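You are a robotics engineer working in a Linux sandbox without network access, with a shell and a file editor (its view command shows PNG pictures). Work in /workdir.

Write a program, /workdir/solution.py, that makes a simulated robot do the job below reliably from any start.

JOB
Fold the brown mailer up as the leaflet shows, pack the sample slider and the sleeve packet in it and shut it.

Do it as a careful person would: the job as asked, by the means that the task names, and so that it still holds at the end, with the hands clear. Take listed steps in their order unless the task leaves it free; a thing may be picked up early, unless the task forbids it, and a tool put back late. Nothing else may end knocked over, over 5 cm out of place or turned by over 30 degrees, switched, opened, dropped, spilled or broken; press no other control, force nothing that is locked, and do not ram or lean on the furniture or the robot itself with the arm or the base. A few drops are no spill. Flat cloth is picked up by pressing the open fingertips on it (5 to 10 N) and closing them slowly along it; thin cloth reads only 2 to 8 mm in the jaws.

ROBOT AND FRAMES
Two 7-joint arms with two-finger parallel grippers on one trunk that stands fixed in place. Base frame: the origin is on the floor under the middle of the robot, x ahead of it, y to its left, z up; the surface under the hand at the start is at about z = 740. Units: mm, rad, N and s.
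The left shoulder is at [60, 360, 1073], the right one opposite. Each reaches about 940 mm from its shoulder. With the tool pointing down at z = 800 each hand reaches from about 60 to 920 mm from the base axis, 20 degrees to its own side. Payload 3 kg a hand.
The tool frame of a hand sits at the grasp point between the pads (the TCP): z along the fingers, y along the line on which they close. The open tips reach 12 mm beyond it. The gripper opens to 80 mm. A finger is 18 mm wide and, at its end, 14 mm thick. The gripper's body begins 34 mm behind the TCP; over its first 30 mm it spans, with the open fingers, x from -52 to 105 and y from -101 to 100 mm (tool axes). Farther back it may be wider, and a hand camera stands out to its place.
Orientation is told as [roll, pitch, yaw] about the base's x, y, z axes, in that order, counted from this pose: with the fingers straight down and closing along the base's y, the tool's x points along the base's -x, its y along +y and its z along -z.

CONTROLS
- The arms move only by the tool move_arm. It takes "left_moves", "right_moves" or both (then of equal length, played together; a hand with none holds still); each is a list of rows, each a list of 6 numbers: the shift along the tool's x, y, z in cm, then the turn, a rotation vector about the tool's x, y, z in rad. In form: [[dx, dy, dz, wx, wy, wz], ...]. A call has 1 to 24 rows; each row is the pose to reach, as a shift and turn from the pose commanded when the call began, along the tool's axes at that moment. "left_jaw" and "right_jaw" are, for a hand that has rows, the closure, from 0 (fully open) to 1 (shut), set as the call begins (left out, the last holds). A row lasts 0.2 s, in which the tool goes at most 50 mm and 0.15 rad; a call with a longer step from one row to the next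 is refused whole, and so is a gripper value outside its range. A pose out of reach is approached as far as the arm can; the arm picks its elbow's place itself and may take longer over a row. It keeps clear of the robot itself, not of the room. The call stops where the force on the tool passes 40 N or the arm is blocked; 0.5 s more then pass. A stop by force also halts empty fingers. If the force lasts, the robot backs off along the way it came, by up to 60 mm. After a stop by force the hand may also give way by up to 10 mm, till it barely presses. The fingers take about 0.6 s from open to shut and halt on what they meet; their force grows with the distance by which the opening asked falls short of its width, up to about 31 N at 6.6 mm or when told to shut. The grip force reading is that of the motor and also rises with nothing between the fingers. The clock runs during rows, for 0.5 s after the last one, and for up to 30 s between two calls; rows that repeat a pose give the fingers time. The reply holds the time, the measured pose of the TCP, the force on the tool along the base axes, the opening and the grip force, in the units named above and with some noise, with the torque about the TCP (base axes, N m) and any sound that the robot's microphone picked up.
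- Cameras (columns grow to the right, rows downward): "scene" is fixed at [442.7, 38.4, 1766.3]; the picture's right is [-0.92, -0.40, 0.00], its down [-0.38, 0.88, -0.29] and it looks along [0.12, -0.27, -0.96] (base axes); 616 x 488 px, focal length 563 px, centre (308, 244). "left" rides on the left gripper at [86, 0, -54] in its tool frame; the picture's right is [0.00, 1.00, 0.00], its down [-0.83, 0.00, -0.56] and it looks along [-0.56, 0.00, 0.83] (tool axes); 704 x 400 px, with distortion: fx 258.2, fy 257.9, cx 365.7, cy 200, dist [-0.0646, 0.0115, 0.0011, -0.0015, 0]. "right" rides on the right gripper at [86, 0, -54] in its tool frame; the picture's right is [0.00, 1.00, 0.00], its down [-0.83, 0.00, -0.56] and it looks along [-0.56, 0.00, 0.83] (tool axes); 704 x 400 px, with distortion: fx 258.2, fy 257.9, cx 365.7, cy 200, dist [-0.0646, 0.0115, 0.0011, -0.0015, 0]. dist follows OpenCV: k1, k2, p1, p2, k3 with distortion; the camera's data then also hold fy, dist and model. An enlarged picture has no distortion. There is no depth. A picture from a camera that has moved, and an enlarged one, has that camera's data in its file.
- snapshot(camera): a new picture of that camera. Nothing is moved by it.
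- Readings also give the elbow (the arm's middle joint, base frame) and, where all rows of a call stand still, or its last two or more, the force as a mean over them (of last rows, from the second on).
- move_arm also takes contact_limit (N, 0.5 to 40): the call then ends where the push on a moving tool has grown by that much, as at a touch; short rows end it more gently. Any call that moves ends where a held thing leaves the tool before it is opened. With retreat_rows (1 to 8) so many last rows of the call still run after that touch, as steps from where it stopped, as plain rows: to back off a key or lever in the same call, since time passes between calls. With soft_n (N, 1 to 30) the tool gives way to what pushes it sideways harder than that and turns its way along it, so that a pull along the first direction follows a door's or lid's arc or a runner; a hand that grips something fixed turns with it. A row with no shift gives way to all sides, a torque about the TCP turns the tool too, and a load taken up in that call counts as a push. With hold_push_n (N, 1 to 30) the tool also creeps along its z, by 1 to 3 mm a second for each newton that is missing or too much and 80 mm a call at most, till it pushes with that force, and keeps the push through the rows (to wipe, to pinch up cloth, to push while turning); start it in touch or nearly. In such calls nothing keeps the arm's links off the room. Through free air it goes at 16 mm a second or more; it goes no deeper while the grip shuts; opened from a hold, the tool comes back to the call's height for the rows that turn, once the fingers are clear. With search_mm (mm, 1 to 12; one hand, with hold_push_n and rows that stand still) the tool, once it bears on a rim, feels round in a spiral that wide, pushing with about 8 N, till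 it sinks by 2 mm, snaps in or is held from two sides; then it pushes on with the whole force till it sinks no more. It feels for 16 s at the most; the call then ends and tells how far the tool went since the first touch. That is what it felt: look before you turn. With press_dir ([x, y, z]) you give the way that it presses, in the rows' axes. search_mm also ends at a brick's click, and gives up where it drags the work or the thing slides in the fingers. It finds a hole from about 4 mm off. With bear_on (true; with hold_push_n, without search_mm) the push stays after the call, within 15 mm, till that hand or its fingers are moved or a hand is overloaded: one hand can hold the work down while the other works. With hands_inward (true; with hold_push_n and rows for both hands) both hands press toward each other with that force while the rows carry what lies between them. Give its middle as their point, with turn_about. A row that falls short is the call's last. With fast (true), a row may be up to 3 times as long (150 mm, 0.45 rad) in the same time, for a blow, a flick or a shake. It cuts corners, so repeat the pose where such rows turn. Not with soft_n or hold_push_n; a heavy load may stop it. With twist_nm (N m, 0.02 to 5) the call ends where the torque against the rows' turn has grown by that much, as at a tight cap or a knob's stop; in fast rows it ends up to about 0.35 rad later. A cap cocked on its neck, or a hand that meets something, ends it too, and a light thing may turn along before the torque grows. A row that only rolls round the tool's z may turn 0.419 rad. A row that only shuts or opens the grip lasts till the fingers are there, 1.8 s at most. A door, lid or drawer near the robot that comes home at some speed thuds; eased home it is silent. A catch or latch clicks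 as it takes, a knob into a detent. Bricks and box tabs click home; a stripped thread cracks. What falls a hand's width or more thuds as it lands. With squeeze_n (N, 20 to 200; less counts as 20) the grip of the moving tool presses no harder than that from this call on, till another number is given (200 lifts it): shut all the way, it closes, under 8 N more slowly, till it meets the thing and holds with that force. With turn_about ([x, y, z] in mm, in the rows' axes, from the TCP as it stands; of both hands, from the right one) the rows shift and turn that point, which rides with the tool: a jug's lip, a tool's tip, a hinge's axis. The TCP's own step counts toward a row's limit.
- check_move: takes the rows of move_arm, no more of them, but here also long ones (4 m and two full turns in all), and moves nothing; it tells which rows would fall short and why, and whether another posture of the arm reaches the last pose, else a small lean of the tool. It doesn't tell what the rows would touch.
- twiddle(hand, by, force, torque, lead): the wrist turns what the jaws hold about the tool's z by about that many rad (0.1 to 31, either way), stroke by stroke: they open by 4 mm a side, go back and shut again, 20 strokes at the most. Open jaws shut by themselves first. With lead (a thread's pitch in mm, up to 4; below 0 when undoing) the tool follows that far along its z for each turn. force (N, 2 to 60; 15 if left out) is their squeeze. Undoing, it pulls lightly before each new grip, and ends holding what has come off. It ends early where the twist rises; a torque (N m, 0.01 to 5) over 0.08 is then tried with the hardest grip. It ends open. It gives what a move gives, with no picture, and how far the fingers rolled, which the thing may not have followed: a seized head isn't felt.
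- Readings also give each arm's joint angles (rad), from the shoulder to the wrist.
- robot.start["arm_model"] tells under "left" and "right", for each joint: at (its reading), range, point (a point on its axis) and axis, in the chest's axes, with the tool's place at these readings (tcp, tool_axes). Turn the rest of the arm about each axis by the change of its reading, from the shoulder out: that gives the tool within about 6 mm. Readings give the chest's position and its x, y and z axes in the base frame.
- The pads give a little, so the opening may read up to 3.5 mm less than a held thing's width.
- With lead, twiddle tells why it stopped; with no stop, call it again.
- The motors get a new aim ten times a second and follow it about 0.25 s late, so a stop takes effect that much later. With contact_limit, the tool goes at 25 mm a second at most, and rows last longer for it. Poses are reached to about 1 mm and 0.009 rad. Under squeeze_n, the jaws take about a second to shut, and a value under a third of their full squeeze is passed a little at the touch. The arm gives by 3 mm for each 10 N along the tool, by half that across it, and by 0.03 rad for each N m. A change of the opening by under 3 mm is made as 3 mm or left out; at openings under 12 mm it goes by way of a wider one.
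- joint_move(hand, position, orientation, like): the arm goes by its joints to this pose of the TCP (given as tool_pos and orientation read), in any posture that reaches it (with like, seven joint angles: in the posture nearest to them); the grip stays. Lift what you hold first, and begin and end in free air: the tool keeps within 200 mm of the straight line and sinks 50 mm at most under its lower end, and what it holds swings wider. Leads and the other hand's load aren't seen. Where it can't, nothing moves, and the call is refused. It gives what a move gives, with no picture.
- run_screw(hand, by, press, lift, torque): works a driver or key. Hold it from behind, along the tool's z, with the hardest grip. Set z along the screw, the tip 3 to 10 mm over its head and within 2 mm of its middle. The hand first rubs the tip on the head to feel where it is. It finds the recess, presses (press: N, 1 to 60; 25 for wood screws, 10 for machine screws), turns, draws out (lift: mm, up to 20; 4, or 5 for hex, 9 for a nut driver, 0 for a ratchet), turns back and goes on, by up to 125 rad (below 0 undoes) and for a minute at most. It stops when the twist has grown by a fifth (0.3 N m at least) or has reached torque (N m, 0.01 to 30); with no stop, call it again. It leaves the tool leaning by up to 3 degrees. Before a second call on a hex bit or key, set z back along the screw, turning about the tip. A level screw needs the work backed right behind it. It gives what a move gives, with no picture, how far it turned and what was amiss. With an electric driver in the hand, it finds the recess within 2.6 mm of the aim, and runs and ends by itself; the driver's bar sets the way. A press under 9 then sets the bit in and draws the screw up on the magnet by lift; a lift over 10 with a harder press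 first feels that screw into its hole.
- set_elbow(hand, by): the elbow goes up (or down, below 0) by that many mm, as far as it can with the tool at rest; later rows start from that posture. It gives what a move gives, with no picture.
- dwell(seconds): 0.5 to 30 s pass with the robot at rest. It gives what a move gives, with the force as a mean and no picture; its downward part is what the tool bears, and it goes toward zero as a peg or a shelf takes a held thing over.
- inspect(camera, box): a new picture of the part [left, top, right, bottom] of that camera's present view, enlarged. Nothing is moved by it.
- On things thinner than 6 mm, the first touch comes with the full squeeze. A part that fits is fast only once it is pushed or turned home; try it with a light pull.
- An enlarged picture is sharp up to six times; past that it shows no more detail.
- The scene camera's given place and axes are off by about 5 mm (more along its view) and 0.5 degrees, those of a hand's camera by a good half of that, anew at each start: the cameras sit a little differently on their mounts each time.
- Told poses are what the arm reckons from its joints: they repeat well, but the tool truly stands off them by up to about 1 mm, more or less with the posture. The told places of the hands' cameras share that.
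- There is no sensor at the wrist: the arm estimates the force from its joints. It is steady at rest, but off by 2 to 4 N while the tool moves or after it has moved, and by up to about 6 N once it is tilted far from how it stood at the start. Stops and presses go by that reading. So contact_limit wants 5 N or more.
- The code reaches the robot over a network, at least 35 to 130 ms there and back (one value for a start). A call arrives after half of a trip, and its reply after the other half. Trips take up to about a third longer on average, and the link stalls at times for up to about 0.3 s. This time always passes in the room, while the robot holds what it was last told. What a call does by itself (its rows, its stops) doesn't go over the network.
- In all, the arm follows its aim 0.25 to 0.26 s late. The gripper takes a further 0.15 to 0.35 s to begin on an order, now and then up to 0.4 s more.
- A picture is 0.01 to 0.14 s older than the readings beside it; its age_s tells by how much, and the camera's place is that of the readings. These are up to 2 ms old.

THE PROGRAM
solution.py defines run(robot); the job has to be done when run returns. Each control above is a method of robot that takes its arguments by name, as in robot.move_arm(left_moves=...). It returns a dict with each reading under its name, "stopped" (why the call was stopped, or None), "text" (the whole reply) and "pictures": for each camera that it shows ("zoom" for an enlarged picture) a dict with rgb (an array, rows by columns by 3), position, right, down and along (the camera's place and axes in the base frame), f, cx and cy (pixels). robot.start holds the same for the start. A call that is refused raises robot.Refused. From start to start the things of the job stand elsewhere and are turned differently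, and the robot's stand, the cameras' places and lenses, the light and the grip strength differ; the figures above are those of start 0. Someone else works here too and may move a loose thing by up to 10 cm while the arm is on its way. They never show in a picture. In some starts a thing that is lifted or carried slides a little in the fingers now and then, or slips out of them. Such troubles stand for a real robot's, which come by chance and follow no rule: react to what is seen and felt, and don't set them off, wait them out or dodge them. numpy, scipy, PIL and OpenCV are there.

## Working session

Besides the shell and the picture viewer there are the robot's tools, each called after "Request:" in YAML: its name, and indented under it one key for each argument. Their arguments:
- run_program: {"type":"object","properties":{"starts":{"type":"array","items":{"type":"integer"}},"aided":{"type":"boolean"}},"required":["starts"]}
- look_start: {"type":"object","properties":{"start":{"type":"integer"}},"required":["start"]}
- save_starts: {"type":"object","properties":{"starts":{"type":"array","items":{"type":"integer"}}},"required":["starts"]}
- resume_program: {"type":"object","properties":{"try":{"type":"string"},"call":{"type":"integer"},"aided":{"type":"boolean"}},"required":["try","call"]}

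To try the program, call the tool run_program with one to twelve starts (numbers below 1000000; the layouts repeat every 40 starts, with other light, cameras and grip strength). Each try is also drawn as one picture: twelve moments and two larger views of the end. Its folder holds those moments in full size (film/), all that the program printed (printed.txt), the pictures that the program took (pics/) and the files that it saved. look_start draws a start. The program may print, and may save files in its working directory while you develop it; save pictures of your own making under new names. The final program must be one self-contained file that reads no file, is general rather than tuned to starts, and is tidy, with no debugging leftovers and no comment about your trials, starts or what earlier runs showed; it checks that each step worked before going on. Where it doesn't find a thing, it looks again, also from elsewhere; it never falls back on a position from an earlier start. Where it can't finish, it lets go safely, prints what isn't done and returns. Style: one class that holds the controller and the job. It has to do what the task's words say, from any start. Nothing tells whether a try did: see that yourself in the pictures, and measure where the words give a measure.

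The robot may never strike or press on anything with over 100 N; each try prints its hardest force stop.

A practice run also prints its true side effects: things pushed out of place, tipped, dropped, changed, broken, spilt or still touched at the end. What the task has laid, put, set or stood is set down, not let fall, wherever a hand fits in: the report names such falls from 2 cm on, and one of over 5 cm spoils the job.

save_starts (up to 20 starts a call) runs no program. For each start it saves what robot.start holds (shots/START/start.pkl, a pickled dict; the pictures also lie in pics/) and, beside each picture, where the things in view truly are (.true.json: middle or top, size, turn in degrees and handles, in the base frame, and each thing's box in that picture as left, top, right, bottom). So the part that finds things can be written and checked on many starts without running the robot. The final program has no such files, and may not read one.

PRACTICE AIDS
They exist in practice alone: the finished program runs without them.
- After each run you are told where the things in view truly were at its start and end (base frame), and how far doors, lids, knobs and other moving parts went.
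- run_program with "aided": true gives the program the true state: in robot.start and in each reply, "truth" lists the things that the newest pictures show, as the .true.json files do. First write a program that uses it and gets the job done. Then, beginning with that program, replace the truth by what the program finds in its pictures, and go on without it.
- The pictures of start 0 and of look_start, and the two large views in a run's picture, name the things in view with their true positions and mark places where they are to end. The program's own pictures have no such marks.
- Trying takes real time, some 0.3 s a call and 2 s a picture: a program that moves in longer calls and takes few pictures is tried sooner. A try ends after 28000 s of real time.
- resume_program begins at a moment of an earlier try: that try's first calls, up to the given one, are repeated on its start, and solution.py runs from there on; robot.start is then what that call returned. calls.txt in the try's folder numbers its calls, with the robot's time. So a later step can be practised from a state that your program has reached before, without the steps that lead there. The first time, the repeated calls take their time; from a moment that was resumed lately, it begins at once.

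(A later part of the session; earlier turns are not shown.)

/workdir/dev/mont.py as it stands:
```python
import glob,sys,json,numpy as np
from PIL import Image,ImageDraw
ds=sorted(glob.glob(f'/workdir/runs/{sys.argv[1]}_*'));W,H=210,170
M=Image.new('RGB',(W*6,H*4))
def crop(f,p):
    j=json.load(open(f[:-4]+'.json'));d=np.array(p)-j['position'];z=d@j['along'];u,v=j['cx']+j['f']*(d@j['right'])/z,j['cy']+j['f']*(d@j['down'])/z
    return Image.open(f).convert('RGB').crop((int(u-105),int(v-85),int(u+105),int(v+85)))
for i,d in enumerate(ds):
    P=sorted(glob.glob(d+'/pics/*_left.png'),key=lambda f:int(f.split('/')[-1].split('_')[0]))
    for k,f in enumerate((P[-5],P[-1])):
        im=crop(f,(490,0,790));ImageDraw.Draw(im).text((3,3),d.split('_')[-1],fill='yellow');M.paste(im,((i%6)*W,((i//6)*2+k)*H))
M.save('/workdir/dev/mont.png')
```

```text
truly, at the end (base frame, mm): brown mailer right wall top middle [404.0, 3.0, 805.0], turned to 87.6 degrees (shut 90.0, open 0.0); brown mailer lid middle [494.0, 2.0, 802.0], turned to 91.2 degrees (shut 90.0, open 0.0); brown mailer front wall middle [495.0, 57.0, 773.0], turned to 89.4 degrees (shut 90.0, open 0.0); brown mailer tuck flap middle [495.0, 54.0, 772.0], turned to 88.3 degrees (shut 90.0, open 0.0); brown mailer back wall middle [494.0, -51.0, 773.0], turned to 90.9 degrees (shut 90.0, open 0.0); brown mailer right lid wing middle [413.0, 1.0, 779.0], turned to 91.4 degrees (shut 90.0, open 0.0); brown mailer right outer wall middle [401.0, 3.0, 773.0], turned to 89.6 degrees (shut 90.0, open 0.0); brown mailer left wall top middle [585.0, 2.0, 805.0], turned to 88.8 degrees (shut 90.0, open 0.0); brown mailer left inner wall middle [581.0, 2.0, 774.0], turned to 90.5 degrees (shut 90.0, open 0.0); brown mailer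 left outer wall middle [588.0, 2.0, 773.0], turned to 89.6 degrees (shut 90.0, open 0.0)
truly, parts that move: brown mailer left lid wing turns from 90 (shut) to 0 (open) degrees: 0 at the start, -0.3 to 162 on the way, 90.8 at the end; brown mailer tuck flap turns from 90 (shut) to 0 (open) degrees: -0 at the start, -0 to 109.8 on the way, 88.3 at the end; brown mailer lid turns from 90 (shut) to 0 (open) degrees: -0 at the start, -4.6 to 91.2 on the way, 91.2 at the end; brown mailer left back ear turns from 90 (shut) to 0 (open) degrees: 0 at the start, 0 to 159.6 on the way, 89.5 at the end; brown mailer right inner wall turns from 90 (shut) to 0 (open) degrees: 0 at the start, 0 to 110.9 on the way, 91.7 at the end; brown mailer right wall top turns from 90 (shut) to 0 (open) degrees: 0 at the start, 0 to 89.4 on the way, 87.6 at the end; brown mailer back wall turns from 90 (shut) to 0 (open) degrees: -0 at the start, -0 to 137.6 on the way, 90.9 at the end; brown mailer right front ear turns from 90 (shut) to 0 (open) degrees: -0 at the start, -0 to 154.9 on the way, 89.5 at the end
The mailer is folded, packed and shut.

start 145: the program ran to its end; ended at 882 s after 462 calls; force stops 0; side effects: none; picture: runs/094_start145/film.png
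truly, at the start (base frame, mm): brown mailer middle [623.0, -51.0, 741.0], turned 177.0 degrees; sample slider middle [519.0, 128.0, 749.0], turned -45.0 degrees; brown mailer inside top [622.0, -55.0, 743.0], turned 177.0 degrees; sleeve packet middle [710.0, -425.0, 749.0], turned -9.0 degrees; brown mailer tuck flap middle [611.0, -300.0, 741.0], turned to -0.0 degrees (shut 90.0, open 0.0); brown mailer right lid wing middle [510.0, -216.0, 741.0], turned to 0.0 degrees (shut 90.0, open 0.0); brown mailer lid middle [615.0, -220.0, 741.0], turned to -0.0 degrees (shut 90.0, open 0.0); brown mailer front wall middle [627.0, 34.0, 741.0], turned to 0.0 degrees (shut 90.0, open 0.0); brown mailer right back ear middle [505.0, -130.0, 741.0], turned to 0.0 degrees (shut 90.0, open 0.0); brown mailer left front ear middle [740.0, 28.0, 741.0], turned to -0.0 degrees (shut 90.0, open 0.0); brown mailer right front ear middle [513.0, 38.0, 741.0], turned to -0.0 degrees (shut 90.0, open 0.0); brown mailer back wall middle [619.0, -137.0, 741.0], turned to -0.0 degrees (shut 90.0, open 0.0); brown mailer left lid wing middle [720.0, -225.0, 741.0], turned to 0.0 degrees (shut 90.0, open 0.0); brown mailer right outer wall middle [498.0, -45.0, 741.0], turned to -0.0 degrees (shut 90.0, open 0.0); brown mailer right wall top middle [463.0, -43.0, 741.0], turned to -0.0 degrees (shut 90.0, open 0.0)
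truly, at the end (base frame, mm): brown mailer right wall top middle [458.0, 3.0, 805.0], turned to 88.1 degrees (shut 90.0, open 0.0); brown mailer lid middle [549.0, 2.0, 803.0], turned to 91.0 degrees (shut 90.0, open 0.0); brown mailer front wall middle [549.0, 57.0, 773.0], turned to 89.4 degrees (shut 90.0, open 0.0); brown mailer tuck flap middle [549.0, 54.0, 773.0], turned to 88.6 degrees (shut 90.0, open 0.0); brown mailer back wall middle [549.0, -50.0, 773.0], turned to 90.9 degrees (shut 90.0, open 0.0); brown mailer right lid wing middle [467.0, 2.0, 780.0], turned to 90.6 degrees (shut 90.0, open 0.0); brown mailer right inner wall middle [462.0, 3.0, 774.0], turned to 91.3 degrees (shut 90.0, open 0.0); brown mailer right outer wall middle [455.0, 3.0, 773.0], turned to 89.6 degrees (shut 90.0, open 0.0); brown mailer left wall top middle [639.0, 3.0, 805.0], turned to 88.7 degrees (shut 90.0, open 0.0); brown mailer left inner wall middle [635.0, 3.0, 774.0], turned to 90.6 degrees (shut 90.0, open 0.0); brown mailer left outer wall middle [642.0, 3.0, 773.0], turned to 89.6 degrees (shut 90.0, open 0.0)
truly, parts that move: brown mailer tuck flap turns from 90 (shut) to 0 (open) degrees: -0 at the start, -0 to 105.3 on the way, 88.6 at the end; brown mailer right lid wing turns from 90 (shut) to 0 (open) degrees: 0 at the start, -1.3 to 157.9 on the way, 90.6 at the end; brown mailer lid turns from 90 (shut) to 0 (open) degrees: -0 at the start, -4.9 to 91 on the way, 91 at the end; brown mailer front wall turns from 90 (shut) to 0 (open) degrees: 0 at the start, -3.1 to 97.6 on the way, 89.4 at the end; brown mailer right back ear turns from 90 (shut) to 0 (open) degrees: 0 at the start, -0.3 to 159.7 on the way, 89.5 at the end; brown mailer left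 front ear turns from 90 (shut) to 0 (open) degrees: -0 at the start, -0 to 158.2 on the way, 89.5 at the end; brown mailer right front ear turns from 90 (shut) to 0 (open) degrees: -0 at the start, -0 to 155.8 on the way, 89.5 at the end; brown mailer back wall turns from 90 (shut) to 0 (open) degrees: -0 at the start, -0.5 to 137.6 on the way, 90.9 at the end
The mailer is folded, packed and shut.

start 150: the program ran to its end; ended at 878 s after 444 calls; force stops 0; side effects: none; picture: runs/094_start150/film.png
truly, at the start (base frame, mm): brown mailer middle [625.0, -62.0, 741.0], turned -146.0 degrees; sample slider middle [696.0, 232.0, 749.0], turned 172.0 degrees; brown mailer inside top [627.0, -66.0, 743.0], turned -146.0 degrees; sleeve packet middle [465.0, -323.0, 749.0], turned 146.0 degrees; brown mailer right back ear middle [578.0, -196.0, 741.0], turned to 0.0 degrees (shut 90.0, open 0.0); brown mailer right wall top middle [493.0, -152.0, 741.0], turned to 0.0 degrees (shut 90.0, open 0.0); brown mailer right inner wall middle [464.0, -171.0, 741.0], turned to 0.0 degrees (shut 90.0, open 0.0); brown mailer right outer wall middle [522.0, -132.0, 741.0], turned to -0.0 degrees (shut 90.0, open 0.0); brown mailer right lid wing middle [633.0, -262.0, 741.0], turned to 0.0 degrees (shut 90.0, open 0.0); brown mailer left front ear middle [672.0, 71.0, 741.0], turned to -0.0 degrees (shut 90.0, open 0.0); brown mailer right front ear middle [484.0, -56.0, 741.0], turned to -0.0 degrees (shut 90.0, open 0.0); brown mailer back wall middle [673.0, -133.0, 741.0], turned to -0.0 degrees (shut 90.0, open 0.0); brown mailer lid middle [720.0, -203.0, 741.0], turned to -0.0 degrees (shut 90.0, open 0.0); brown mailer left inner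 wall middle [786.0, 46.0, 741.0], turned to 0.0 degrees (shut 90.0, open 0.0); brown mailer front wall middle [578.0, 8.0, 741.0], turned to 0.0 degrees (shut 90.0, open 0.0); brown mailer left wall top middle [758.0, 27.0, 741.0], turned to 0.0 degrees (shut 90.0, open 0.0)
truly, at the end (base frame, mm): brown mailer right wall top middle [404.0, 2.0, 805.0], turned to 88.5 degrees (shut 90.0, open 0.0); brown mailer lid middle [495.0, 2.0, 802.0], turned to 91.5 degrees (shut 90.0, open 0.0); brown mailer front wall middle [494.0, 57.0, 773.0], turned to 89.4 degrees (shut 90.0, open 0.0); brown mailer back wall middle [495.0, -51.0, 773.0], turned to 90.9 degrees (shut 90.0, open 0.0); brown mailer tuck flap middle [494.0, 54.0, 772.0], turned to 88.1 degrees (shut 90.0, open 0.0); brown mailer right lid wing middle [413.0, 1.0, 779.0], turned to 91.5 degrees (shut 90.0, open 0.0); brown mailer right outer wall middle [401.0, 2.0, 773.0], turned to 89.6 degrees (shut 90.0, open 0.0); brown mailer left wall top middle [585.0, 3.0, 805.0], turned to 88.6 degrees (shut 90.0, open 0.0); brown mailer left inner wall middle [581.0, 3.0, 774.0], turned to 90.7 degrees (shut 90.0, open 0.0); brown mailer left outer wall middle [588.0, 3.0, 773.0], turned to 89.6 degrees (shut 90.0, open 0.0)
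truly, parts that move: brown mailer right back ear turns from 90 (shut) to 0 (open) degrees: 0 at the start, -0.6 to 158.5 on the way, 89.5 at the end; brown mailer right wall top turns from 90 (shut) to 0 (open) degrees: 0 at the start, 0 to 98.6 on the way, 88.5 at the end; brown mailer right inner wall turns from 90 (shut) to 0 (open) degrees: 0 at the start, 0 to 110.4 on the way, 90.8 at the end; brown mailer right outer wall turns from 90 (shut) to 0 (open) degrees: -0 at the start, -2.5 to 90.4 on the way, 89.6 at the end; brown mailer right lid wing turns from 90 (shut) to 0 (open) degrees: 0 at the start, -1.3 to 159 on the way, 91.5 at the end; brown mailer left front ear turns from 90 (shut) to 0 (open) degrees: -0 at the start, -1.4 to 159.8 on the way, 89.5 at the end; brown mailer right front ear turns from 90 (shut) to 0 (open) degrees: -0 at the start, -0 to 156.1 on the way, 89.5 at the end; brown mailer back wall turns from 90 (shut) to 0 (open) degrees: -0 at the start, -0 to 137.9 on the way, 90.9 at the end
The mailer is folded, packed and shut.
```

```bash
cd /workdir; python dev/mont.py 094; cmp solution.py runs/094_start150/solution.py && echo same; grep -c "Trying again" runs/094_*/printed.txt; grep -n "truth\|pickle\|open(" solution.py; grep -n "#" solution.py | cut -c1-130; cp dev/{head,ctl,see,job}.py dev/bak5/
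```

```text
same
runs/094_start117/printed.txt:0
runs/094_start118/printed.txt:0
runs/094_start124/printed.txt:0
runs/094_start126/printed.txt:0
runs/094_start129/printed.txt:0
runs/094_start132/printed.txt:0
runs/094_start135/printed.txt:0
runs/094_start136/printed.txt:0
runs/094_start137/printed.txt:0
runs/094_start139/printed.txt:0
runs/094_start145/printed.txt:0
runs/094_start150/printed.txt:0
18:TIP = np.array([8.9, 13.0, 12.3])  # half width, thickness and reach of a fingertip
20:INWARD, FORWARD, OUTWARD = 0, 90, 180  # yaws of a hand in the box frame, named for where its camera stands
22:REACH = 785.0  # over the table from a shoulder, with the fingers down
23:STIFFNESS = 2.8  # N for each mm that the arm gives
25:# Postures to ask of joint_move
30:LOOSE = dict(x=20, y=20, yaw=10)  # spread of a pose that the pictures alone decide
31:MOUNT = np.array([3, 3, 5, 0.3, 0.3, 0.3, 0.2, 0.2])  # spread of a camera's shift and turn, and of its arm's tilt
32:WIDE = (14, 10, 6, 4, 3)  # how far from the expected silhouette edges are sought, round by round, in pixels
33:TRIES = 5  # for each step
34:HOLD = {RIGHT: (70, 50), LEFT: (75.6, 29)}  # where a hand holds the front wall: from its middle and from its crease
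35:ITEMS = {"slider": LEFT, "packet": RIGHT}  # the half of the box that each goes into
130:# What is matched in the pictures: panels, their thickness and the height of their middle.
151:        self.holder = None  # the hand that holds the box by its front wall
156:    # Moving
316:    # Seeing
628:    # The slider and the packet
775:    # Bringing the blank to the table's edge
861:    # Folding
1055:        if self.box[HAND[s] + " top"] < 20:  # beside a wall that is half rolled the other hand has no room
1233:    # The job
```

View /workdir/dev/mont.png

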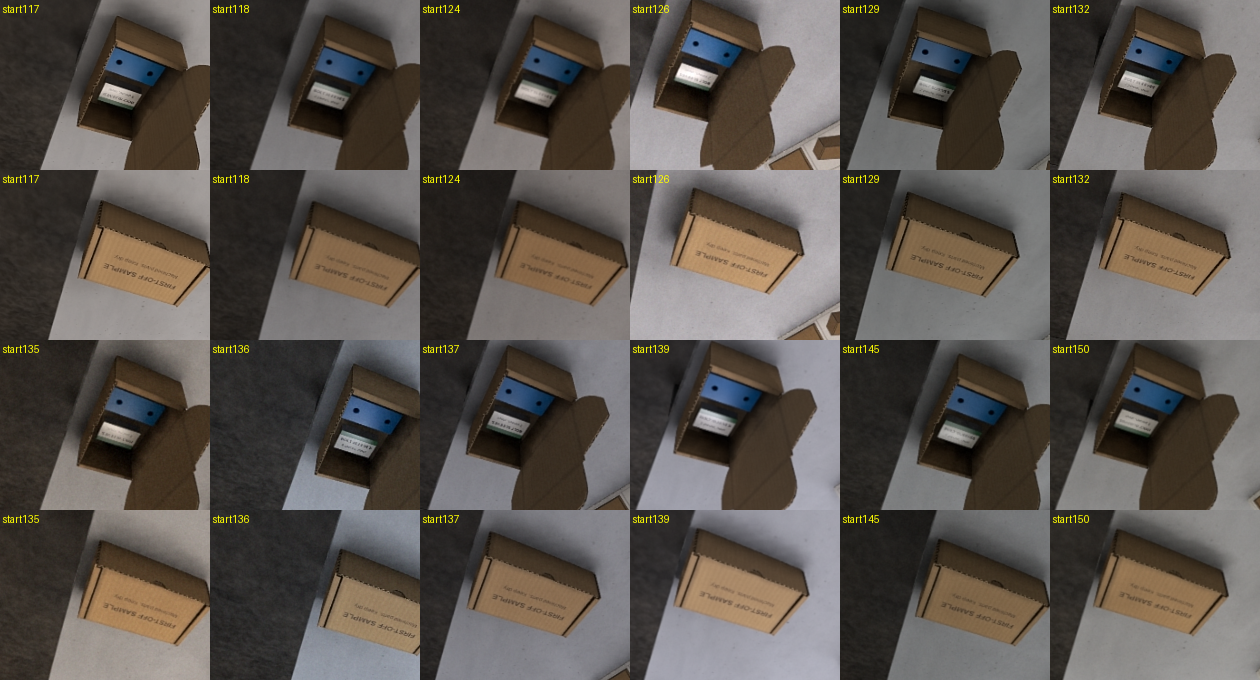

